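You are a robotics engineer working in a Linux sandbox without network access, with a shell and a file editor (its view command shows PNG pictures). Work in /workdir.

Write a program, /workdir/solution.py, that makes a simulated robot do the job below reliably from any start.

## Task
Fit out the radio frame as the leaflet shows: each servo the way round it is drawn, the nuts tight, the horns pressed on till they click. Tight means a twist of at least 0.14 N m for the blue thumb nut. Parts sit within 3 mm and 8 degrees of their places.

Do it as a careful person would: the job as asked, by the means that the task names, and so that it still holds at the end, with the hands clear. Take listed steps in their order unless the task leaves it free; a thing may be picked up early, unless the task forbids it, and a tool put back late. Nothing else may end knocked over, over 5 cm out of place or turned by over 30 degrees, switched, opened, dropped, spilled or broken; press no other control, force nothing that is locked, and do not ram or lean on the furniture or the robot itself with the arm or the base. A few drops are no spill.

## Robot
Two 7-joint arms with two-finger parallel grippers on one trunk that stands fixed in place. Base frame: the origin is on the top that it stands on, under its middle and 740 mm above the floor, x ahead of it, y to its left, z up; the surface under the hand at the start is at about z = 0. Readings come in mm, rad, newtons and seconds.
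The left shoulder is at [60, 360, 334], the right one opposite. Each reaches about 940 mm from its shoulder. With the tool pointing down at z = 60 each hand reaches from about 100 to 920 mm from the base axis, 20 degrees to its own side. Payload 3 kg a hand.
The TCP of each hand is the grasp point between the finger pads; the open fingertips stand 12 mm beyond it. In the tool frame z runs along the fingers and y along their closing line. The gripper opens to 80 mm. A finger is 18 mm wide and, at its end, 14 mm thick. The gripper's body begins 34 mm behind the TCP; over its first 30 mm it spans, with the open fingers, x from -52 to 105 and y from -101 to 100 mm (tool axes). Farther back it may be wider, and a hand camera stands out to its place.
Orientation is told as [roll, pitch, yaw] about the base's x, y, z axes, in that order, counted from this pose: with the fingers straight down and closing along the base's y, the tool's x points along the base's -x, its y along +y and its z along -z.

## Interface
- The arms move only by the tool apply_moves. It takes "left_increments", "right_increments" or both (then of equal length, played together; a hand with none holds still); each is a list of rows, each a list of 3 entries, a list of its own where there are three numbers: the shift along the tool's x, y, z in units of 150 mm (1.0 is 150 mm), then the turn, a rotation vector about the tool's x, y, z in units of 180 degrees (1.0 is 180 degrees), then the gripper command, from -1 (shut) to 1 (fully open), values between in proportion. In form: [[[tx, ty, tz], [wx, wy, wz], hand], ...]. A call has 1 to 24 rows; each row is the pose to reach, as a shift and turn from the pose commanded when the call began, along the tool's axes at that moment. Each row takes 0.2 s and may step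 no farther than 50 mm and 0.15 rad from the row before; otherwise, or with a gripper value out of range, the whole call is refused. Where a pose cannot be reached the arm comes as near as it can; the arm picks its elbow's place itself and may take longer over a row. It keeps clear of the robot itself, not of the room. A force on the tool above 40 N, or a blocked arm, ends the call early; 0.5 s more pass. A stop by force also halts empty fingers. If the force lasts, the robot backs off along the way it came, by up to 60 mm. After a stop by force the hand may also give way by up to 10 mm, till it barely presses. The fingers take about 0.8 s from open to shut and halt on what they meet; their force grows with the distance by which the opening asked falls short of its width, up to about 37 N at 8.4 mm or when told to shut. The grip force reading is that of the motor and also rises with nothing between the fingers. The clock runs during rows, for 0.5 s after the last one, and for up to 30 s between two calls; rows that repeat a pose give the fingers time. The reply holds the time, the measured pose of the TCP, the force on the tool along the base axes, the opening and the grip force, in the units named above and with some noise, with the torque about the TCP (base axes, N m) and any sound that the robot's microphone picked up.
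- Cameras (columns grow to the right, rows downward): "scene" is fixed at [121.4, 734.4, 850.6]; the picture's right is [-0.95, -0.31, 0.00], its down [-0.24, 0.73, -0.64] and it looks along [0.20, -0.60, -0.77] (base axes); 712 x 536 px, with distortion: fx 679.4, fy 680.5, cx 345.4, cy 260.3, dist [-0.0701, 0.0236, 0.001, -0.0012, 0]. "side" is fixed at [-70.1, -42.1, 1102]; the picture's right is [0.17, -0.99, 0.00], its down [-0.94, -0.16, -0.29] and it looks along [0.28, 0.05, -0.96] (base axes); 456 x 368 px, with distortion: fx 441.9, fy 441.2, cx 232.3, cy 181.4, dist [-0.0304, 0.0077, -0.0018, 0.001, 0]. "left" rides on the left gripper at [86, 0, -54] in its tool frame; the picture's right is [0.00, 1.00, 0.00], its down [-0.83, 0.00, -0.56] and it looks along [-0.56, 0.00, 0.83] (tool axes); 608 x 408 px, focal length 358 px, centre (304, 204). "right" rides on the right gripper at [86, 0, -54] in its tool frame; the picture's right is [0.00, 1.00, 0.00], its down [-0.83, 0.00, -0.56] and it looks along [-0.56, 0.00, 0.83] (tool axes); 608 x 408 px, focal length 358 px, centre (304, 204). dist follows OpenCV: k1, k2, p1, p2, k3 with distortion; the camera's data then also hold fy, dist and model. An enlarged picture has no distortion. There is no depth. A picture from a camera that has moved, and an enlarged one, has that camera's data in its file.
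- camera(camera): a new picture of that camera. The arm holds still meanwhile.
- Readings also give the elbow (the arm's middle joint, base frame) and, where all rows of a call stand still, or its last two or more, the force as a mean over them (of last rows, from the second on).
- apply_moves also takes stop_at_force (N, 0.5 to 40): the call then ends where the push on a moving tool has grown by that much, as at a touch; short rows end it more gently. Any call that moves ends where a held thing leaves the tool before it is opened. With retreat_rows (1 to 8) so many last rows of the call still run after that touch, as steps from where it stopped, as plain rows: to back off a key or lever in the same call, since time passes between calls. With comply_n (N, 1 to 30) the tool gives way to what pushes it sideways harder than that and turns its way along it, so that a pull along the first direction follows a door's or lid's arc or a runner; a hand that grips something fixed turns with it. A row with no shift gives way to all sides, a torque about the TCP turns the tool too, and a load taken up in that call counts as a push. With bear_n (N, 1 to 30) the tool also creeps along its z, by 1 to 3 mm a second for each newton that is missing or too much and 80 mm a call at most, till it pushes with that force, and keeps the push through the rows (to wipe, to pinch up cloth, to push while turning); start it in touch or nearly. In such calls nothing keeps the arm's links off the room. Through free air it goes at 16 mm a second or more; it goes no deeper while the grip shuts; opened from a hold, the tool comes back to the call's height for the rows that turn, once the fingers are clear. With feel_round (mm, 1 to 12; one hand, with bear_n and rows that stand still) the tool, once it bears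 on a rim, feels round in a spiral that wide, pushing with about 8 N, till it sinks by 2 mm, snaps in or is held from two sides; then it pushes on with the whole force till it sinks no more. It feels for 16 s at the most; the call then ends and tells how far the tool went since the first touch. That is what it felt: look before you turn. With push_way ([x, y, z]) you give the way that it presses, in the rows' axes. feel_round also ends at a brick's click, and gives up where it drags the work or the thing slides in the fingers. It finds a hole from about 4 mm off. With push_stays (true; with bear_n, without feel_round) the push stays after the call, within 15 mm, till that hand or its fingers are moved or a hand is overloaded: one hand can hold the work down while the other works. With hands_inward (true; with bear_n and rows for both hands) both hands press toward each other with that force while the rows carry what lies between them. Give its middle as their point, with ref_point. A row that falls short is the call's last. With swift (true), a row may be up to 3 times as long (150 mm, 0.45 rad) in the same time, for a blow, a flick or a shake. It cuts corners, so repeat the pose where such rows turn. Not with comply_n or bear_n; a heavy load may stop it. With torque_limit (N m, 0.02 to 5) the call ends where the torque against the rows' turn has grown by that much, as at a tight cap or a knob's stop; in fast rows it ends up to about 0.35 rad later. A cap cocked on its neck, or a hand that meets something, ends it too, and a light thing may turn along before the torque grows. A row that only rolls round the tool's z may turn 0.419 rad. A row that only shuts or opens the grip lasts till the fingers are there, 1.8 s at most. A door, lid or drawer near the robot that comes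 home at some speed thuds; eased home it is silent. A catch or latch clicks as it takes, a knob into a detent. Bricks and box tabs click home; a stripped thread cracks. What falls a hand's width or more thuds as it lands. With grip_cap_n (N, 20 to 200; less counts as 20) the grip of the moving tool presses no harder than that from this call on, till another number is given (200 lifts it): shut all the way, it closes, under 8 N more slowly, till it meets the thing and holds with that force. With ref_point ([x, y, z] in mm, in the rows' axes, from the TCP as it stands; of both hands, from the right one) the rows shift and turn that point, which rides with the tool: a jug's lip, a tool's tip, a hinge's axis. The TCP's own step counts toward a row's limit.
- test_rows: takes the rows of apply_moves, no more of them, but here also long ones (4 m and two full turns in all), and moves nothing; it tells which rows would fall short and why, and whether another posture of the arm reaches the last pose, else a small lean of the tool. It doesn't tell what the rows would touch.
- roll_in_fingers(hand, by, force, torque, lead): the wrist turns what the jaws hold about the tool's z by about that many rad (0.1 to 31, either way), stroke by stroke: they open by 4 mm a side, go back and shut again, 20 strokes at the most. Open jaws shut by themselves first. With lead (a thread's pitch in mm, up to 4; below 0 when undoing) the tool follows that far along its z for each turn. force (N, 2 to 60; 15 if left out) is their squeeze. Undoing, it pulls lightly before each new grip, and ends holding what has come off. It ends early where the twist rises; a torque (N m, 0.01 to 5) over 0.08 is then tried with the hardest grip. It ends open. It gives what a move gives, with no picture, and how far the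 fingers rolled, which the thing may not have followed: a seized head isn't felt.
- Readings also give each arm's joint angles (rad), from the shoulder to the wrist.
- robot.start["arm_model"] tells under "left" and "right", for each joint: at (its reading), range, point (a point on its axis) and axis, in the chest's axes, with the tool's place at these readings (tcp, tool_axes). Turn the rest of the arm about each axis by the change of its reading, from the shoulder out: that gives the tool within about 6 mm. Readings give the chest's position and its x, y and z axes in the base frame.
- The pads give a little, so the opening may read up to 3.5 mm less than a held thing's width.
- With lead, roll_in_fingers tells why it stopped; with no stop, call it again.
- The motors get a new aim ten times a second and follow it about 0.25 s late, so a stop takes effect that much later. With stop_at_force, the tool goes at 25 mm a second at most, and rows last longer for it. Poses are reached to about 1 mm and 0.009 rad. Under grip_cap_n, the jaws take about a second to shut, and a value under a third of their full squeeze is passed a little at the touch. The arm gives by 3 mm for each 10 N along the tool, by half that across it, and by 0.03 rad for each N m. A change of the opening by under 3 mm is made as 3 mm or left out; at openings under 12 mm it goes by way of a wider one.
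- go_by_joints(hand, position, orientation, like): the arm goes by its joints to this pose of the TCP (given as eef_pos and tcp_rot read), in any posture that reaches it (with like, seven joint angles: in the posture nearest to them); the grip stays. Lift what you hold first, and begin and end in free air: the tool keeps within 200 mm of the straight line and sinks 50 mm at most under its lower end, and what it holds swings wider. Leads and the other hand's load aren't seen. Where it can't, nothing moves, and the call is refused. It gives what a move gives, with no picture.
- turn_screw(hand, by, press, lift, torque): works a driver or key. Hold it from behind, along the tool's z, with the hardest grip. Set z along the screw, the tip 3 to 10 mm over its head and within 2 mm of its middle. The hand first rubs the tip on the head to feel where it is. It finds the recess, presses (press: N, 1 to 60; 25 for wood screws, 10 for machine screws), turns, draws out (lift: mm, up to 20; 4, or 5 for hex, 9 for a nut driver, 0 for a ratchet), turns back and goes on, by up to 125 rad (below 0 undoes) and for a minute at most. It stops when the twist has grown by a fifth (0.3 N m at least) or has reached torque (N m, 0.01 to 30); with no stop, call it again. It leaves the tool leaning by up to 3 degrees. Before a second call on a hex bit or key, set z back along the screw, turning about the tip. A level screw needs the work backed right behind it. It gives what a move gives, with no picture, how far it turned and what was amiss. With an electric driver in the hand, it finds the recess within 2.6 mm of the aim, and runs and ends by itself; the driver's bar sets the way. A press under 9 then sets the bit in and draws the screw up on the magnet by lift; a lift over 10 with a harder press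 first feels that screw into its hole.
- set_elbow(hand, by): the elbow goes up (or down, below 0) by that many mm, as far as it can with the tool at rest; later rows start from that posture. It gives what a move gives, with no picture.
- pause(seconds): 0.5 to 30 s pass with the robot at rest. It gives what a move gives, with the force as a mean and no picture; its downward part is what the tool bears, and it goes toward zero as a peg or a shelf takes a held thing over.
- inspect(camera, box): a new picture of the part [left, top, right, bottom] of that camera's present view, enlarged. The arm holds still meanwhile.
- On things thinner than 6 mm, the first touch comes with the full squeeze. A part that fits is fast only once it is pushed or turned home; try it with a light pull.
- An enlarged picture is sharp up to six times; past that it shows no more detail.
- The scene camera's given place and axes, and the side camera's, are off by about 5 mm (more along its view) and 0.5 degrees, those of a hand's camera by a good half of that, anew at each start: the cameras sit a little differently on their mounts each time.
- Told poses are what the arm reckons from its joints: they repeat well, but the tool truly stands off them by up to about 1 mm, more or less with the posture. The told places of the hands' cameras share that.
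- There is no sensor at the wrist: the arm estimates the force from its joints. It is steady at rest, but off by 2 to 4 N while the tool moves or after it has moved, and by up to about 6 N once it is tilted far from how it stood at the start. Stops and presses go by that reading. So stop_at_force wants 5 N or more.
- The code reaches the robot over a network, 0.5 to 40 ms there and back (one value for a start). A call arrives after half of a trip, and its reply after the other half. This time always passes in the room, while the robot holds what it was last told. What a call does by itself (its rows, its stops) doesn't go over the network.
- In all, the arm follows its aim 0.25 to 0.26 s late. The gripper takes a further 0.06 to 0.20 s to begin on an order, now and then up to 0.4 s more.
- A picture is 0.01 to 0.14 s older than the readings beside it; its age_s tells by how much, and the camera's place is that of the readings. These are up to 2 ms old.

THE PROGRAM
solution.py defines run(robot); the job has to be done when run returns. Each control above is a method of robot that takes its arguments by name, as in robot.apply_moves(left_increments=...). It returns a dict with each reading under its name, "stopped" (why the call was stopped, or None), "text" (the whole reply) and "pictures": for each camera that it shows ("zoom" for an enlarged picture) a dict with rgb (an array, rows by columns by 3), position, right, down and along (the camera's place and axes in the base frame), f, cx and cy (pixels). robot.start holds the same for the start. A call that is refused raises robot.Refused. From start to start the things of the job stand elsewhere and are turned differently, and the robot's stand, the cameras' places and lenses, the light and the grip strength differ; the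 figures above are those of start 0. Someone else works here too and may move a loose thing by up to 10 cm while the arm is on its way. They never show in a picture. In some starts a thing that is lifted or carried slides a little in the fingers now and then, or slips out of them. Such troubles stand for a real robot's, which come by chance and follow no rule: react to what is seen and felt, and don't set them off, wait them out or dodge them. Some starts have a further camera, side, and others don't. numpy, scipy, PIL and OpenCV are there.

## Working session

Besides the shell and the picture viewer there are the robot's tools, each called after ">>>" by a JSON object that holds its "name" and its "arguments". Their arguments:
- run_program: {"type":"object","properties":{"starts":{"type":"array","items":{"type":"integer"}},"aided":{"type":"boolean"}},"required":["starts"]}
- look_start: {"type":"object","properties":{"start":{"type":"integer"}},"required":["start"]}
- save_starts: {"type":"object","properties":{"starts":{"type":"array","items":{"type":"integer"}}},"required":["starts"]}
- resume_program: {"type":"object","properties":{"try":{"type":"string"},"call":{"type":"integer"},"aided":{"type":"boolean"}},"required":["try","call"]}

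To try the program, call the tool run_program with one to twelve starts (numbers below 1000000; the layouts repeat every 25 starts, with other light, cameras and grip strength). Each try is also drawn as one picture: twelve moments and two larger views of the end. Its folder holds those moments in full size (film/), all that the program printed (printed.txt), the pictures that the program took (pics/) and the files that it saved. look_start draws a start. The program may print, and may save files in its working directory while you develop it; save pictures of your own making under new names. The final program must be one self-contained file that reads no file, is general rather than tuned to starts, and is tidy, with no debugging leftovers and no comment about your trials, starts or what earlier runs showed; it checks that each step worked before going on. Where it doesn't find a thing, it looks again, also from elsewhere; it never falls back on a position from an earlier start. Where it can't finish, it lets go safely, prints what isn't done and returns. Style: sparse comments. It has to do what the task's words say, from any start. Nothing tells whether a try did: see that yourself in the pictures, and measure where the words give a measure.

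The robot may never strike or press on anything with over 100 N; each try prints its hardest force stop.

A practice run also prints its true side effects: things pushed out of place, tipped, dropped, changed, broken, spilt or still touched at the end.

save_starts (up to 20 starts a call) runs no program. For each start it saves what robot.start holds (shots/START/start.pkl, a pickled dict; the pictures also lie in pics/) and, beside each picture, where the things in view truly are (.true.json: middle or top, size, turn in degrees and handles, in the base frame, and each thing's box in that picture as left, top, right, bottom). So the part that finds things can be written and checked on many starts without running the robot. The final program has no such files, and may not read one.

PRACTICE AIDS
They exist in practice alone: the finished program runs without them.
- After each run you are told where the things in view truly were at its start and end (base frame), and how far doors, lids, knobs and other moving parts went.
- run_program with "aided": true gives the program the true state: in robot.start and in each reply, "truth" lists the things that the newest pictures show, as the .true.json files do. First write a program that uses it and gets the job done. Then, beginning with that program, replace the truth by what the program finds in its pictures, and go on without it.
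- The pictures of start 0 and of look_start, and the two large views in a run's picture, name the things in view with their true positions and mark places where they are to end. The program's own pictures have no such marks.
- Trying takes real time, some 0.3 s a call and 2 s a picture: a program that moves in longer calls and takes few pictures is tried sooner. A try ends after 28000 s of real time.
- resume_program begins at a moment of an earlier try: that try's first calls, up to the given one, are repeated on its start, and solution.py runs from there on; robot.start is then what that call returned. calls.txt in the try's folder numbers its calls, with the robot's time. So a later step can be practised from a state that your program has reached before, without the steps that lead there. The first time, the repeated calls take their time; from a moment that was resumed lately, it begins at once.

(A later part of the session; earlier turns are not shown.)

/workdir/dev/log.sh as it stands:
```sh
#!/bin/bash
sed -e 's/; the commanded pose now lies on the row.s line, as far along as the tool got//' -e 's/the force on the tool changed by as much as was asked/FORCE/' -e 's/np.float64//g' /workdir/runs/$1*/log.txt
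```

```bash
cd /workdir/dev; cat o/p1a.txt; for n in 28 30; do ./log.sh 025_start$n | grep -v "rec 1" | cut -c1-200; done
```

```text
6 115s 147 se:rrL40/30/30(7.3) se:llL40/30/30(6.8) se:lrR40/30/30(6.5) ba:rrL12/0/0(4.1) ba:llL12/0/0(3.3) nu:llL21/0/0(4.4)l nu:llL21/30/30(5.6)l nu:llL21/30/30(5.7)l nu:llL21/30/30(5.7)l ho:llL22/0/0(3.4)l ho:llL22/30/30(5.6)l ho:llL22/30/30(5.8)l re:llL46/15/15(8.3)llL26/35/35(7.3) TROUBLE no clear way for the right arm    b.go(m.hand,m.leave_posture); rig.load[m.hand]=NO_LOAD; part.T=m.target
7 98s 160 se:rrR40/30/30(6.2) se:rrL40/30/30(6.6) se:llR40/30/30(6.6) ba:rrL12/0/0(4.0) ba:llL12/0/0(3.3) nu:llL21/0/0(3.4)l nu:llL21/30/30(5.6)l nu:llL21/30/30(5.7)l nu:lrL21/30/30(5.7)l ho:llL22/0/0(3.4)l ho:llL22/0/0(3.4)l ho:llL22/0/0(3.6)l re:llR26/30/30(7.6) ba:rrR34/30/30(5.8) we:rrL24/0/0(3.5)
8 78s 143 se:rrR40/0/0(3.9) se:rrR40/30/30(6.8) se:rrL40/30/30(8.1) ba:llL12/0/0(3.9) ba:llL12/0/0(3.3) nu:llL21/0/0(3.3)l nu:llL21/0/0(3.4)l nu:llL21/0/0(3.3)l nu:llL21/0/0(3.4)l ho:llL22/0/0(3.5)l ho:llR22/0/0(3.5)r ho:rrR22/0/0(3.7)r re:llL26/0/0(3.8) ba:llR34/30/30(5.8) we:rrR24/0/0(3.3)
9 83s 163 se:rrL40/30/30(6.5) se:rrR40/30/30(7.5) se:rrR20/0/0(8.2)rrL40/0/0(4.0) ba:llL12/0/0(4.1) ba:llL12/0/0(3.3) nu:llL21/0/0(3.4)l nu:llL21/30/30(5.6)l nu:llL21/30/30(5.7)l nu:lrL21/30/30(5.7)l ho:llL22/0/0(3.4)l ho:llL22/0/0(3.4)l ho:llL22/0/0(3.6)l re:rrR26/30/30(7.5) ba:rrR34/30/30(5.7) we:rrL24/0/0(3.6)
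10 66s 141 se:rrL40/30/30(6.7) se:rrR40/0/0(5.5) se:rrL40/30/30(7.3) ba:llL12/0/0(4.0) ba:llL12/0/0(3.3) nu:llL21/0/0(3.4)l nu:llL21/0/0(3.4)l nu:llL21/0/0(3.4)l nu:llL21/30/30(6.0)l ho:llL22/0/0(3.4)l ho:llL22/0/0(3.6)l ho:llL22/30/30(5.6)l re:llR26/30/30(6.3) ba:rrR72/0/0(4.0) we:rrR24/0/0(3.3)
11 83s 162 se:rrL40/0/0(3.5) se:rrR40/15/15(17.8)rrL40/30/60(11.1)llL40/0/0(3.3) se:rrR40/15/15(6.8) ba:rrL12/0/0(3.9) ba:llL12/0/0(3.3) nu:llL21/0/0(3.3)l nu:llL21/0/0(3.4)l nu:llL21/0/0(3.4)l nu:llL21/0/0(3.4)l ho:llL22/0/0(3.5)l ho:llR22/0/0(3.5)r ho:rrR22/0/0(3.7)r TROUBLE no clear way for the right arm    b.go(m.hand,m.leave_posture); rig.load[m.hand]=NO_LOAD; part.T=m.target
12 64s 151 se:rrR40/0/0(3.9) se:rrR40/30/30(6.5) se:rrR20/35/35(11.5)rrL40/0/0(3.4) ba:llL12/0/0(4.1) ba:llL12/0/0(3.3) nu:llL21/0/0(3.3)l nu:llL21/0/0(3.4)l nu:llL21/0/0(3.3)l nu:llL21/0/0(3.4)l ho:llL22/0/0(3.5)l ho:llR22/0/0(3.5)r ho:rrR22/0/0(3.7)r re:llL46/0/0(5.0) ba:lrR34/30/30(5.7) we:rrR24/0/0(3.4)
18 62s 157 se:rrR40/0/0(4.0) se:rrL40/30/30(6.7) se:rrR40/30/30(8.3) ba:rrL12/0/0(3.9) ba:llL12/0/0(3.3) nu:llL21/0/0(3.3)l nu:llL21/0/0(3.4)l nu:llL21/0/0(3.3)l nu:llL21/0/0(3.4)l ho:llL22/0/0(3.5)l ho:llR22/0/0(3.5)r ho:rrR22/0/0(3.7)r re:rrL26/0/0(3.5) ba:llL34/30/30(6.4) we:llR24/0/0(3.3)
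19 6s 57 se:rrR40/0/0(3.9) TROUBLE no clear way for the left arm    b.go(m.hand,m.leave_posture); rig.load[m.hand]=NO_LOAD; part.T=m.target
20 67s 150 se:rrL40/30/30(6.6) se:llL40/30/30(7.0) se:rrR40/30/30(7.4) ba:rrL12/0/0(4.0) ba:llL12/0/0(3.3) nu:llL21/0/0(3.4)l nu:llL21/0/0(3.4)l nu:llL21/0/0(3.4)l nu:llL21/30/30(5.6)l ho:llL22/0/0(3.4)l ho:llL22/0/0(3.6)l ho:llL22/30/30(5.7)l re:rrR26/30/30(5.9) ba:rrL34/30/30(6.0) we:llR24/0/0(3.3)
21 84s 169 se:llL40/30/30(6.7) se:rrR40/15/15(6.9) se:rlL40/30/30(6.9) ba:llL12/0/0(4.2) ba:llL12/0/0(3.4) nu:llL21/0/0(3.3)l nu:llR21/0/0(3.5)r nu:rrL21/0/0(3.3)l nu:llL21/0/0(3.5)l ho:llR22/0/0(3.4)r ho:rrR22/0/0(3.3)r ho:rrL22/0/0(3.9)l re:llL26/0/0(3.5) ba:llL72/30/30(8.4) we:llR24/0/0(3.4)
22 62s 146 se:rrR40/0/0(5.7) se:rrR40/35/35(7.1) se:rrR40/15/15(6.5) ba:rrL12/0/0(4.1) ba:llL12/0/0(3.3) nu:llL21/0/0(3.3)l nu:llL21/0/0(3.4)l nu:llL21/0/0(3.3)l nu:llL21/0/0(3.4)l ho:llL22/0/0(3.5)l ho:llR22/0/0(3.5)r ho:rrR22/0/0(3.7)r re:rrL26/0/0(3.4) ba:llL34/15/15(7.3) we:llL24/15/15(5.5)
[17 27]      go_by_joints {} [248.8, 339.0, 550.5] F [1.6, 0.5, -0.1] g 80.0 {'stopped': 'stopped (left hand): the force on the tool passed its limit at 40 N (the readings are from after the stop); th
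[17 27] TROUBLE stopped (left hand): the force on the tool passed its limit at 40 N (the readings are from after the stop); the commanded pose is now the measured one @ overview vantage go travel foll
[18 27] REFUSED go_by_joints it found no way there; nothing moved {'hand': 'left', 'position': [250.88388184200187, 321.4059215337746, 748.083837250047], 'like': [0.2, -1.2, 0.0, 2.1, 0.0, 1.44, 0.0],
[18 27] TROUBLE go_by_joints was refused: it found no way there; nothing moved @ go travel park follow hop call last None
[36 52] overview [345.  -97.5   9. ] -1.4033418597069752e-14 [ 270.78 -130.82   47.01] {'left': array([1.1 , 1.05, 0.86]), 'right': array([1.14, 1.04, 0.82])}
[47 67] cal left [ 84.51  -0.28 -52.92] [ 270.24 -127.09   47.  ] 0.22 e0.98
[49 70] REFUSED go_by_joints it found no way there; nothing moved {'hand': 'left', 'position': [250.88388184200187, 321.4059215337746, 748.083837250047], 'like': [0.2, -1.2, 0.0, 2.1, 0.0, 1.44, 0.0],
[49 70] TROUBLE go_by_joints was refused: it found no way there; nothing moved @ go travel park follow hop call last e0.98
[61 83] cal right [ 86.11   3.94 -54.21] [ 270.47 -126.79   47.  ] 0.13 e0.96
[64 87] leaflet {-34: 1, 34: 1, 0: -1} [ 641.78 -114.37  103.07] mat [342. -96.   9.] -1.4033418597069752e-14
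[85 89] scan right False [ 384.  -160.3  336.1] missing ['servo', 'clamp bar', 'servo horn']
[94 103] scan right False [275.3 118.1 324.4] missing ['servo', 'servo horn']
[104 110] scan right False [ 336.  -354.8  335.8] missing ['servo', 'servo horn']
[108 117] scan right False [293.1 227.6 336.3] missing []
[108 117] ===== servo [  0.  -34.  -25.8] real 191 cpu 29
[112 123]   rec 2  0.53 servo [298.  159.3  30.5] h-144.9 l0.0 ERR [ 0.   0.3 -0.5] y125 t0
[112 123]   rec 2 T 0.53 servo [298.  159.3  30.5] h-144.9 l0.0 ERR [ 0.   0.3 -0.5] y125 t0
[112 123] PICK left w40 tilt 30/30 cost 6.6 True [297.7  159.72  54.55] [ 270.55 -161.33   66.75]
[115 135] REFUSED go_by_joints it found no way there; nothing moved {'hand': 'right', 'position': [195.72547648550835, -220.151816236488, 747.9176098476936], 'like': [0.8, -1.2, 0.0, 2.1, 0.0, 1.44, 0
[115 135] TROUBLE go_by_joints was refused: it found no way there; nothing moved @ go travel park follow hop call last e0.86 k0.63
[120 141]   sight servo [298.2 159.3  30.5] h-144.8 l0.0 ERR [ 0.2  0.3 -0.5] y125 t0 d [0.19 0.   0.  ] e0.80 k0.78
[125 148]   sight servo [298.5 159.   30.5] h-144.8 l0.0 ERR [-0.5 -1.  -0.5] y125 t0 d [ 0.29 -0.25 -0.  ] e0.84 k0.67
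[126 152]   gap 38.8
[130 158]   load d [0.03 0.   0.02] rot [-0. -0.  0.] e0.83
[131 158]   frame [ 269.76 -127.27   47.59] 0.13 e1.00
[135 161]   load d [-0.    0.05 -0.  ] rot [ 0. -0. -0.] e0.80
[136 161]   frame [ 269.51 -127.26   47.59] 0.22 e1.00
[138 169]      apply_moves {'stop_at_force': 6} [269.8, -162.0, 67.2] F [0.0, -0.2, 1.0] g 38.8 {'stopped': "stopped in row 24 (left hand): FORCE", 'stops so far': '1, the hardest at 40 N'}
[138 169]   letgo servo [ 269.7 -161.4   42.7] h0.2 l0.0 ERR [-0.3 -0.4 -0.3] y-90 t0
[142 173]   sight servo [ 269.8 -161.6   42.7] h-0.1 l0.2 ERR [-0.2 -0.6 -0.3] y-90 t0 d [ 0.16 -0.23 -0.01] e0.79 k0.78
[142 173] ===== servo [  0.   34.  -25.8] real 278 cpu 39
[146 180] REFUSED go_by_joints it found no way there; nothing moved {'hand': 'left', 'position': [192.8532771123956, 333.1693074791028, 750.486456693445], 'like': [0.2, -1.3, 0.0, 2.0700000000000003, 
[146 180] TROUBLE go_by_joints was refused: it found no way there; nothing moved @ go travel park follow hop call last e0.79 k0.78
[155 199]   rec 2  0.73 servo [118.8 153.6  21.5] h103.8 l0.0 ERR [ 0.8  0.6 -0.5] y14 t0
[155 199] PICK right w40 tilt 0/0 cost 5.7 True [118.77 153.55  42.  ] [269.32 -93.11  63.2 ]
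[157 204]   sight servo [118.6 153.5  21.5] h104.1 l0.0 ERR [ 0.6  0.5 -0.5] y14 t0 d [-0.19 -0.08 -0.  ] e0.86 k0.84
[162 211]   sight servo [118.  153.3  21.5] h104.0 l0.0 ERR [-0.   0.3 -0.5] y14 t0 d [-0.61 -0.19 -0.  ] e0.82 k0.74
[163 216]   gap 39.1
[166 219]   load d [0.04 0.02 0.  ] rot [-0. -0.  0.] e0.85
[167 219]   frame [ 270.47 -126.7    46.91] 0.09 e0.83
[171 222]   load d [ 0.1  -0.01  0.  ] rot [ 0.  -0.  -0.1] e0.81
[172 222]   frame [ 270.07 -126.47   46.9 ] 0.10 e0.95
[174 230]      apply_moves {'stop_at_force': 6} [269.8, -92.5, 62.7] F [-0.8, 0.2, -0.7] g 39.1 {'stopped': "stopped in row 24 (right hand): FORCE", 'stops so far': '1, the hardest at 40 N'}
[174 230]   letgo servo [269.8 -92.5  42.4] h0.4 l0.2 ERR [-0.2  0.5 -0.6] y-90 t0
[178 234]   sight servo [269.7 -92.9  42.4] h0.7 l0.4 ERR [-0.3  0.1 -0.6] y-90 t0 d [-0.14 -0.44 -0.01] e0.75 k0.60
[178 234] ===== servo [  0.    0.  -25.8] real 363 cpu 43
[182 239]   rec 2  0.68 servo [203.  295.1  21.5] h-61.2 l0.0 ERR [-0.   0.1 -0.5] y-151 t0
[182 239] PICK right w20 tilt 30/30 cost 9.7 False [204.77 291.83  32.49] [311.72 236.09  41.5 ]
[184 245]   sight servo [203.3 295.3  21.5] h-61.2 l0.0 ERR [ 0.3  0.3 -0.5] y-151 t0 d [ 0.3   0.16 -0.  ] e0.72 k0.70
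[189 252]   sight servo [203.5 295.   21.5] h-61.2 l0.0 ERR [ 0.5  0.  -0.5] y-151 t0 d [ 0.24 -0.27 -0.  ] e0.78 k0.67
[190 256]   gap 19.5
[193 260]   load d [ 0.15 -0.01 -0.09] rot [0. 0. 0.] e0.79
[197 266]      apply_moves {'stop_at_force': 6} [310.9, 236.6, 41.4] F [1.5, 0.5, 0.4] g 19.5 {'stopped': "stopped in row 8 (right hand): FORCE", 'stops so far': '1, the hardest at 40 N'}
[197 266]   letgo servo [307.7 236.5  30.4] h0.1 l0.2 ERR [ 0.7 -0.5 -0.6] y-90 t0
[204 275]   rec 2  0.53 servo [306.8 236.9  30.5] h-0.1 l0.0 ERR [-0.2 -0.1 -0.5] y-90 t0
[204 275]   rec 2 T 0.53 servo [306.8 236.9  30.5] h-0.1 l0.0 ERR [-0.2 -0.1 -0.5] y-90 t0
[204 275] PICK right w40 tilt 0/0 cost 4.7 True [306.82 236.89  51.  ] [ 270.07 -126.52   63.2 ]
[206 286]   sight servo [307.1 236.8  30.5] h0.1 l0.0 ERR [ 0.1 -0.2 -0.5] y-90 t0 d [ 0.28 -0.12 -0.  ] e0.88 k0.85
[211 293]   sight servo [307.3 236.6  30.5] h0.1 l0.0 ERR [ 0.3 -0.4 -0.5] y-90 t0 d [ 0.22 -0.17 -0.  ] e0.81 k0.80
[212 297]   gap 39.4
[215 302]   load d [0.14 0.01 0.  ] rot [-0. -0.  0.] e0.82
[216 302]   frame [ 270.11 -126.98   47.04] 0.03 e0.98
[220 305]   load d [-0.01  0.02 -0.  ] rot [-0.   0.   0.1] e0.76
[221 305]   frame [ 270.29 -126.58   47.01] -0.01 e0.98
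[223 313]      apply_moves {'stop_at_force': 6} [270.2, -126.6, 62.8] F [-0.5, -0.4, 0.8] g 39.1 {'stopped': "stopped in row 24 (right hand): FORCE", 'stops so far': '1, the hardest at 40 N'}
[223 313]   letgo servo [ 270.3 -126.4   42.5] h179.8 l0.2 ERR [ 0.3  0.6 -0.5] y90 t0
[227 317]   sight servo [ 270.5 -126.9   42.5] h179.6 l0.2 ERR [ 0.5  0.1 -0.5] y90 t0 d [ 0.22 -0.52 -0.01] e0.67 k0.48
[227 317] ===== receiver [   0. -140.    0.] real 483 cpu 56
[231 322]   rec 2  0.69 receiver [ 446.3 -250.9   18. ] h-128.4 l0.0 ERR [0.3 0.1 0. ] y-38 t0
[231 322] PICK left w26 tilt 0/0 cost 3.9 True [ 446.33 -250.93   29.5 ] [ 270.21 -266.57   67.5 ]
[233 327] REFUSED go_by_joints it found no way there; nothing moved {'hand': 'right', 'position': [195.72547648550835, -220.151816236488, 747.9176098476936], 'like': [0.8, -1.2, 0.0, 2.1, 0.0, 1.44, 0
[233 327] TROUBLE go_by_joints was refused: it found no way there; nothing moved @ go travel park follow hop call last e0.67 k0.58
[240 338]   sight receiver [ 445.6 -251.2   18. ] h-128.3 l0.0 ERR [-0.4 -0.2  0. ] y-38 t0 d [-0.7  -0.26  0.  ] e0.86 k0.70
[245 344]   sight receiver [ 445.2 -251.5   18. ] h-128.4 l0.0 ERR [-0.8 -0.5  0. ] y-38 t0 d [-0.4  -0.34  0.  ] e0.81 k0.59
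[246 348]   gap 25.1
[248 352]   load d [-0.06 -0.02 -0.  ] rot [0.  0.  0.1] e0.93
[249 352]   frame [ 269.18 -127.41   47.33] 0.19 e0.97
[253 354]   load d [-0.06 -0.04 -0.  ] rot [ 0. -0.  0.] e0.83
[254 354]   frame [ 269.4  -127.18   47.11] 0.18 e0.92
[256 359]      apply_moves {'stop_at_force': 6} [270.3, -267.4, 67.3] F [0.3, -0.8, 0.4] g 25.1 {'stopped': "stopped in row 9 (left hand): FORCE", 'stops so far': '1, the hardest at 40 N'}
[256 359]   letgo receiver [ 270.5 -267.5   55.9] h0.1 l0.1 ERR [ 0.5 -0.5 -0.1] y90 t0
[260 363]   sight receiver [ 270.3 -267.2   55.9] h0.2 l0.2 ERR [ 0.3 -0.2 -0.1] y90 t0 d [-0.18  0.29  0.01] e0.97 k0.84
[260 363] ===== battery [  0. 142.   0.] real 545 cpu 58
[266 371] REFUSED go_by_joints it found no way there; nothing moved {'hand': 'left', 'position': [238.18972872149692, -392.110748708852, 127.94533326578096], 'like': [0.9840812286440574, 1.27610652974
[266 371] TROUBLE go_by_joints was refused: it found no way there; nothing moved @ vantage go travel follow hop call last e0.97 k0.84
[268 372] REFUSED go_by_joints it found no way there; nothing moved {'hand': 'left', 'position': [238.18972872149692, -392.110748708852, 127.94533326578096], 'like': [0.9840812286440574, 1.27610652974
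[268 372] TROUBLE go_by_joints was refused: it found no way there; nothing moved @ go travel follow hop hop call last e0.97 k0.84
[269 372] TROUBLE the left hand would fall short @ go travel follow hop hop check_reach last e0.97 k0.84
[275 378]   rec 2  0.64 battery [ 196.2 -370.7   19.3] h170.8 l13.4 ERR [-0.8 -0.7  0.3] y81 t13
[275 378] PICK left w34 tilt 22/35 cost 10.8 False [ 204.2  -372.28   29.52] [256.46 219.54  28.18]
[276 378] REFUSED go_by_joints it found no way there; nothing moved {'hand': 'left', 'position': [203.68713130871868, -375.624500734109, 119.00387297024295], 'like': [1.0342432367470156, 1.12144419706
[276 378] TROUBLE go_by_joints was refused: it found no way there; nothing moved @ pick go travel follow hop call last e0.77 k0.70
[278 382] REFUSED go_by_joints it found no way there; nothing moved {'hand': 'left', 'position': [203.68713130871868, -375.624500734109, 119.00387297024295], 'like': [1.0342432367470156, 1.12144419706
[278 382] TROUBLE go_by_joints was refused: it found no way there; nothing moved @ go travel follow hop hop call last e0.77 k0.70
[280 383] REFUSED go_by_joints it found no way there; nothing moved {'hand': 'left', 'position': [203.68713130871868, -375.624500734109, 119.00387297024295], 'like': [1.0342432367470156, 1.12144419706
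[280 383] TROUBLE go_by_joints was refused: it found no way there; nothing moved @ travel follow hop hop hop call last e0.77 k0.70
[283 385]   sight battery [ 195.9 -370.1   19.3] h170.5 l13.4 ERR [-1.1 -0.1  0.3] y81 t13 d [-0.34  0.56  0.  ] e0.85 k0.84
[288 391]   sight battery [ 195.3 -369.4   19.3] h170.6 l13.4 ERR [-1.7 -0.4  0.3] y81 t13 d [-0.6   0.68  0.  ] e0.60 k0.52
[289 396]   gap 33.8
[292 400]   load d [-0.13 -0.03 -0.21] rot [-0.  0. -0.] e0.80
[296 406]      apply_moves {'stop_at_force': 6} [257.0, 219.0, 28.1] F [0.5, -1.2, -1.5] g 33.8 {'stopped': "stopped in row 8 (left hand): FORCE", 'stops so far': '1, the hardest at 40 N'}
[296 406]   letgo battery [249.3 226.8  20. ] h134.8 l0.2 ERR [-0.7  0.8  0. ] y45 t0
[301 413] REFUSED go_by_joints it found no way there; nothing moved {'hand': 'left', 'position': [242.2461556988404, 289.74869532424236, 652.9156196711065], 'like': [0.25, -1.178, 0.069, 2.202, -0.011
[301 413] TROUBLE go_by_joints was refused: it found no way there; nothing moved @ go travel park follow hop call last e0.80
[309 427]   rec 2  0.84 battery [250.1 226.4  20.1] h135.0 l0.0 ERR [0.1 0.4 0.1] y45 t0
[309 427] PICK right w34 tilt 0/0 cost 3.6 True [250.13 226.36  31.5 ] [269.16  14.76  69.5 ]
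[311 430]   sight battery [249.9 226.7  20.1] h134.9 l0.0 ERR [-0.1  0.7  0.1] y45 t0 d [-0.26  0.37 -0.  ] e0.95 k0.89
[316 437]   sight battery [249.6 226.5  20.1] h134.8 l0.0 ERR [-0.4  0.5  0.1] y45 t0 d [-0.31 -0.25 -0.  ] e0.98 k0.95
[317 441]   gap 33.5
[319 443]   load d [ 0.08  0.14 -0.  ] rot [-0.   0.  -0.3] e0.82
[320 443]   frame [ 270.23 -126.53   46.73] 0.10 e0.97
[324 446]   load d [-0.03  0.03  0.  ] rot [0. 0. 0.] e0.82
[325 446]   frame [ 270.42 -126.59   46.93] 0.17 e0.89
[327 450]      apply_moves {'stop_at_force': 6} [269.8, 14.7, 69.4] F [-0.9, -1.1, -0.1] g 33.5 {'stopped': "stopped in row 10 (right hand): FORCE", 'stops so far': '1, the hardest at 40 N'}
[327 450]   letgo battery [270.3  14.7  58.1] h179.9 l0.1 ERR [-0.7 -0.3  0.1] y90 t0
[331 454]   sight battery [270.4  14.7  58.1] h179.9 l0.7 ERR [ 0.4 -0.3  0.1] y90 t0 d [0.25 0.06 0.  ] e0.93 k0.83
[331 454] ===== nose weight [  0. 200.   0.] real 670 cpu 63
[335 461]   rec 2  0.81 nose weight [469.3 -34.7  21. ] h-0.0 l0.0 ERR [0.3 0.3 0. ] y-131 t0
[335 461] PICK left w24 tilt 0/0 cost 3.5 True [469.26 -34.7   32.5 ] [269.82  73.41  70.5 ]
[337 465] REFUSED go_by_joints it found no way there; nothing moved {'hand': 'right', 'position': [195.72547648550835, -220.151816236488, 747.9176098476936], 'like': [0.8, -1.2, 0.0, 2.1, 0.0, 1.44, 0
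[337 465] TROUBLE go_by_joints was refused: it found no way there; nothing moved @ go travel park follow hop call last e0.91 k0.80
[339 466] REFUSED go_by_joints it found no way there; nothing moved {'hand': 'right', 'position': [195.72547648550835, -220.151816236488, 747.9176098476936], 'like': [0.8, -1.2, 0.0, 2.1, 0.0, 1.44, 0
[339 466] TROUBLE go_by_joints was refused: it found no way there; nothing moved @ travel park follow hop hop call last e0.91 k0.80
[345 476]   sight nose weight [468.9 -35.1  21. ] h-0.0 l0.0 ERR [-0.1 -0.1  0. ] y-131 t0 d [-0.4  -0.39  0.  ] e0.92 k0.78
[350 482]   sight nose weight [469.3 -35.6  21. ] h-0.0 l0.0 ERR [ 0.3 -0.6  0. ] y-131 t0 d [ 0.42 -0.48  0.  ] e0.96 k0.90
[351 486]   gap 23.2
[354 493]   load d [ 0.17 -0.01 -0.  ] rot [-0.  0.  0.] e0.97
[355 493]   frame [ 270.69 -127.24   47.21] 0.20 e1.00
[359 495]   load d [ 0.01 -0.01 -0.  ] rot [0. 0. 0.] e0.96
[360 495]   frame [ 271.05 -127.2    47.07] 0.31 e0.97
[362 500]      apply_moves {'stop_at_force': 6} [269.6, 72.4, 70.2] F [0.8, 0.4, 0.2] g 23.2 {'stopped': "stopped in row 11 (left hand): FORCE", 'stops so far': '1, the hardest at 40 N'}
[362 500]   letgo nose weight [269.4  72.7  59. ] h120.2 l0.1 ERR [-0.6 -0.3  0. ] y-11 t0
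[366 504]   sight nose weight [269.6  72.7  59. ] h120.2 l0.2 ERR [-0.4 -0.3  0. ] y-11 t0 d [ 0.16 -0.01  0.  ] e0.93 k0.93
[369 510] REFUSED go_by_joints it found no way there; nothing moved {'hand': 'left', 'position': [237.80704182000724, 182.53306181493878, 644.0325762541374], 'like': [0.34048906406224533, -1.047763600
[369 510] TROUBLE go_by_joints was refused: it found no way there; nothing moved @ run run park follow hop call last e0.93 k0.93
[373 520] END real 750.6911129951477 cpu 70.652662469
[18 30]      go_by_joints {} [288.0, 313.9, 575.7] F [3.8, -2.2, -0.4] g 79.9 {'stopped': 'stopped (left hand): the force on the tool passed its limit at 40 N (the readings are from after the stop); t
[18 30] TROUBLE stopped (left hand): the force on the tool passed its limit at 40 N (the readings are from after the stop); the commanded pose is now the measured one @ overview vantage go travel foll
[35 59] overview [ 339.  -148.5    9. ] 0.0 [ 266.86 -178.03   46.99] {'left': array([1.1 , 1.05, 0.85]), 'right': array([1.09, 1.05, 0.86])}
[46 74] cal left [ 84.65   0.72 -52.44] [ 270.13 -177.09   47.  ] 0.16 e0.97
[48 76] REFUSED go_by_joints it found no way there; nothing moved {'hand': 'left', 'position': [250.8303662309563, 321.496498681639, 747.9586031626934], 'like': [0.2, -1.2, 0.0, 2.1, 0.0, 1.44, 0.0], 
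[48 76] TROUBLE go_by_joints was refused: it found no way there; nothing moved @ go travel park follow hop call last e0.97
[60 88] cal right [ 84.85   1.72 -56.37] [ 270.03 -176.69   47.  ] 0.36 e0.99
[63 92] leaflet {-34: 1, 34: 1, 0: -1} [ 643.27 -133.27  103.08] mat [ 342.  -145.5    9. ] 0.0
[84 94] scan right False [ 380.7 -208.   334.3] missing ['servo', 'clamp bar', 'servo horn', 'nose weight']
[95 105] scan right False [149.3 -66.1 322.8] missing ['servo', 'clamp bar', 'nose weight']
[104 113] scan right False [ 363.9 -467.7  334.4] missing ['servo', 'clamp bar', 'nose weight']
[110 121] scan right False [365.1 172.7 334.9] missing ['clamp bar']
[112 126] scan right False [ 191.6 -147.7  334.3] missing ['clamp bar']
[114 128] scan right False [ 416.4 -642.9  334.4] missing ['clamp bar']
[116 130] scan right False [ 197.  -642.9  334.9] missing ['clamp bar']
[120 139] scan right False [479.  338.8 335.4] missing ['clamp bar']
[122 142] scan right False [255.4 352.7 334.7] missing ['clamp bar']
[126 147] scan right True [ 290.3 -120.4  226. ] missing []
[126 147] ===== servo [  0.  -34.  -25.8] real 231 cpu 34
[129 153] REFUSED go_by_joints it found no way there; nothing moved {'hand': 'right', 'position': [195.66379770967293, -220.0123592265348, 747.9544945306511], 'like': [0.8, -1.2, 0.0, 2.1, 0.0, 1.44, 
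[129 153] TROUBLE go_by_joints was refused: it found no way there; nothing moved @ go travel park follow hop call last e0.56 k0.56
[131 155] REFUSED go_by_joints it found no way there; nothing moved {'hand': 'right', 'position': [195.66379770967293, -220.0123592265348, 747.9544945306511], 'like': [0.8, -1.2, 0.0, 2.1, 0.0, 1.44, 
[131 155] TROUBLE go_by_joints was refused: it found no way there; nothing moved @ travel park follow hop hop call last e0.56 k0.56
[137 163]   rec 2  0.77 servo [ 148.5 -138.6   21.5] h131.6 l0.0 ERR [-0.5 -0.6 -0.5] y41 t0
[137 163] PICK left w40 tilt 0/0 cost 3.9 True [ 148.5  -138.58   42.  ] [ 270.24 -210.69   63.2 ]
[139 165]   sight servo [ 148.8 -138.2   21.5] h131.8 l0.0 ERR [-0.2 -0.2 -0.5] y41 t0 d [ 0.29  0.38 -0.  ] e0.84 k0.78
[144 172]   sight servo [ 148.8 -138.1   21.5] h131.9 l0.0 ERR [-0.2 -0.1 -0.5] y41 t0 d [ 0.01  0.1  -0.  ] e0.75 k0.58
[145 176]   gap 38.9
[147 181]   load d [ 0.17 -0.    0.  ] rot [ 0.  0. -0.] e0.84
[148 181]   frame [ 270.34 -177.08   47.19] 0.16 e0.93
[152 184]   load d [-0.25  0.02  0.  ] rot [-0. -0.  0.] e0.70
[153 184]   frame [ 269.97 -177.2    47.36] 0.15 e0.99
[155 191]   letgo servo [ 270.5 -211.3   42.7] h0.1 l0.1 ERR [ 0.5 -0.3 -0.3] y-90 t0
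[159 195]   sight servo [ 270.3 -211.7   42.7] h-0.2 l0.2 ERR [ 0.3 -0.7 -0.3] y-90 t0 d [-0.25 -0.53 -0.01] e0.73 k0.58
[159 195] ===== servo [  0.   34.  -25.8] real 304 cpu 37
[162 205] REFUSED go_by_joints it found no way there; nothing moved {'hand': 'left', 'position': [250.8303662309563, 321.496498681639, 747.9586031626934], 'like': [0.2, -1.2, 0.0, 2.1, 0.0, 1.44, 0.0]
[162 205] TROUBLE go_by_joints was refused: it found no way there; nothing moved @ go travel park follow hop call last e0.73 k0.58
[172 218]   rec 2  0.78 servo [217.6 252.8  21.5] h-135.6 l0.0 ERR [-1.4 -0.2 -0.5] y134 t0
[172 218] PICK right w40 tilt 30/30 cost 6.6 True [217.19 253.22  45.55] [ 270.03 -143.48   66.75]
[175 226]   sight servo [217.  253.5  21.5] h-135.2 l0.0 ERR [-2.   0.5 -0.5] y134 t0 d [-0.6   0.68 -0.  ] e0.76 k0.74
[180 233]   sight servo [217.5 253.3  21.5] h-135.1 l0.0 ERR [-1.5  0.3 -0.5] y134 t0 d [ 0.48 -0.16 -0.  ] e0.82 k0.78
[181 238]   gap 38.6
[183 241]   load d [-0.13 -0.06 -0.08] rot [ 0. -0. -0.] e0.82
[184 241]   frame [ 269.43 -176.87   46.69] 0.38 e0.99
[188 244]   load d [-0.01  0.05 -0.  ] rot [-0. -0.  0.] e0.81
[189 244]   frame [ 269.36 -177.     46.64] 0.31 e1.00
[191 252]      apply_moves {'stop_at_force': 6} [269.4, -144.5, 67.3] F [-0.5, 0.7, 2.7] g 38.6 {'stopped': "stopped in row 24 (right hand): FORCE", 'stops so far': '1, the hardest at 40 N'}
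[191 252]   letgo servo [ 269.3 -143.4   42.9] h0.3 l0.0 ERR [-0.7 -0.4 -0.1] y-90 t0
[195 256]   sight servo [ 269.  -143.7   42.9] h0.2 l0.4 ERR [-1.  -0.7 -0.1] y-90 t0 d [-0.4  -0.29 -0.  ] e0.66 k0.66
[195 256] ===== servo [  0.    0.  -25.8] real 387 cpu 41
[202 265] REFUSED go_by_joints it found no way there; nothing moved {'hand': 'right', 'position': [195.66379770967293, -220.0123592265348, 747.9544945306511], 'like': [0.8, -1.2, 0.0, 2.1, 0.0, 1.44, 
[202 265] TROUBLE go_by_joints was refused: it found no way there; nothing moved @ go travel park follow hop call last e0.66 k0.66
[207 274]   rec 2  0.72 servo [79.   1.9 21.5] h87.0 l0.0 ERR [-0.  -0.1 -0.5] y-3 t0
[207 274] PICK left w54 tilt 45/45 cost 12.7 False [85.81  1.55 34.26] [312.82 119.35  43.26]
[210 284]   sight servo [79.1  1.7 21.5] h86.9 l0.0 ERR [ 0.1 -0.3 -0.5] y-3 t0 d [ 0.11 -0.24 -0.  ] e0.71 k0.58
[215 291] TROUBLE the servo has moved @ install pick sight last e0.00 k0.00
[223 303]   rec 2  0.70 servo [79.7  2.4 21.5] h87.3 l0.0 ERR [ 0.7  0.4 -0.5] y-3 t0
[223 303] PICK left w54 tilt 45/45 cost 13.6 False [86.59  2.06 34.26] [312.82 119.35  43.26]
[226 314]   sight servo [79.2  2.2 21.5] h87.0 l0.0 ERR [ 0.2  0.2 -0.5] y-3 t0 d [-0.57 -0.22 -0.  ] e0.75 k0.64
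[231 321] TROUBLE the servo has moved @ install pick sight last e0.00 k0.00
[239 333]   rec 2  0.74 servo [79.5  2.7 21.5] h87.4 l0.0 ERR [ 0.5 -0.3 -0.5] y-3 t0
[239 333] PICK left w54 tilt 45/45 cost 14.6 False [86.37  2.39 34.26] [312.82 119.35  43.26]
[242 344]   sight servo [79.1  2.4 21.5] h87.0 l0.0 ERR [ 0.1 -0.6 -0.5] y-3 t0 d [-0.38 -0.31 -0.  ] e0.71 k0.61
[247 351] TROUBLE the servo has moved @ install pick sight last e0.00 k0.00
[255 362]   rec 2  0.65 servo [79.2  3.1 21.5] h87.0 l0.0 ERR [ 0.2  0.1 -0.5] y-3 t0
[255 362] PICK left w54 tilt 45/45 cost 15.6 False [86.    2.78 34.26] [437.23  -5.5   43.26]
[258 375]   sight servo [78.9  2.5 21.5] h87.1 l0.0 ERR [-0.1 -0.5 -0.5] y-3 t0 d [-0.21 -0.59 -0.  ] e0.71 k0.61
[263 382] TROUBLE the servo has moved @ install pick sight last e0.00 k0.00
[270 391] REFUSED go_by_joints it found no way there; nothing moved {'hand': 'left', 'position': [79.92277121170098, -83.2764746021646, 166.8675345918629], 'like': [0.4788739559674068, 0.1012099777769
[270 391] TROUBLE go_by_joints was refused: it found no way there; nothing moved @ vantage go travel follow hop call last e0.00 k0.00
[271 391] REFUSED go_by_joints it found no way there; nothing moved {'hand': 'left', 'position': [82.45141772329544, -39.5507493654776, 140.48327173533923], 'like': [0.6139369779837034, -0.02789501111
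[271 391] TROUBLE go_by_joints was refused: it found no way there; nothing moved @ go travel follow hop hop call last e0.00 k0.00
[275 400]   rec 2  0.75 servo [79.9  3.1 21.5] h86.8 l0.0 ERR [-0.1  0.1 -0.5] y-3 t0
[275 400] PICK left w54 tilt 45/45 cost 13.5 False [85.15  2.77 32.7 ] [379.78  -1.75  41.7 ]
[278 414]   sight servo [79.4  2.6 21.5] h87.0 l0.0 ERR [-0.6 -0.4 -0.5] y-3 t0 d [-0.43 -0.46 -0.  ] e0.70 k0.55
[283 421] TROUBLE the servo has moved @ install pick sight last e0.00 k0.00
[291 434]   rec 2  0.81 servo [80.   3.3 21.5] h87.1 l0.0 ERR [ 0.   0.3 -0.5] y-3 t0
[291 434] PICK left w54 tilt 45/45 cost 14.6 False [85.31  3.03 32.7 ] [379.78  -9.25  41.7 ]
[294 446]   sight servo [79.5  2.9 21.5] h87.1 l0.0 ERR [-0.5 -0.1 -0.5] y-3 t0 d [-0.56 -0.38 -0.  ] e0.71 k0.56
[299 453] TROUBLE the servo has moved @ install pick sight last e0.00 k0.00
[307 465]   rec 2  0.70 servo [79.6  2.8 21.5] h85.8 l0.0 ERR [-0.4 -0.2 -0.5] y-5 t0
[307 465] PICK left w54 tilt 45/45 cost 14.4 False [86.42  2.26 34.26] [380.88  -0.65  43.26]
[309 479]   sight servo [79.4  2.5 21.5] h85.5 l0.0 ERR [-0.6 -0.5 -0.5] y-5 t0 d [-0.18 -0.26 -0.  ] e0.70 k0.60
[314 486] TROUBLE the servo has moved @ install pick sight last e0.00 k0.00
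[322 497]   rec 2  0.79 servo [79.9  2.6 21.5] h85.7 l0.0 ERR [-0.1 -0.4 -0.5] y-5 t0
[322 497] PICK left w54 tilt 45/45 cost 15.7 False [85.17  2.24 32.7 ] [379.78  -9.25  41.7 ]
[325 511]   sight servo [79.5  2.3 21.5] h85.5 l0.0 ERR [-0.5 -0.7 -0.5] y-5 t0 d [-0.4  -0.32 -0.  ] e0.70 k0.60
[330 518] TROUBLE the servo has moved @ install pick sight last e0.00 k0.00
[338 530]   rec 2  0.70 servo [79.5  2.6 21.5] h86.3 l0.0 ERR [ 0.5 -0.4 -0.5] y-4 t0
[338 530] PICK left w54 tilt 45/45 cost 16.1 False [86.38  2.13 34.26] [380.88 -10.35  43.26]
[341 544]   sight servo [79.1  2.2 21.5] h85.9 l0.0 ERR [ 0.1 -0.8 -0.5] y-4 t0 d [-0.45 -0.33 -0.  ] e0.70 k0.60
[346 552] TROUBLE the servo has moved @ install pick sight last e0.00 k0.00
[351 558] REFUSED go_by_joints it found no way there; nothing moved {'hand': 'left', 'position': [250.8303662309563, 321.496498681639, 747.9586031626934], 'like': [0.2, -1.2, 0.0, 2.1, 0.0, 1.44, 0.0]
[351 558] TROUBLE go_by_joints was refused: it found no way there; nothing moved @ run run park follow hop call last e0.00 k0.00
[353 562] END real 754.2830975055695 cpu 105.836811939
```

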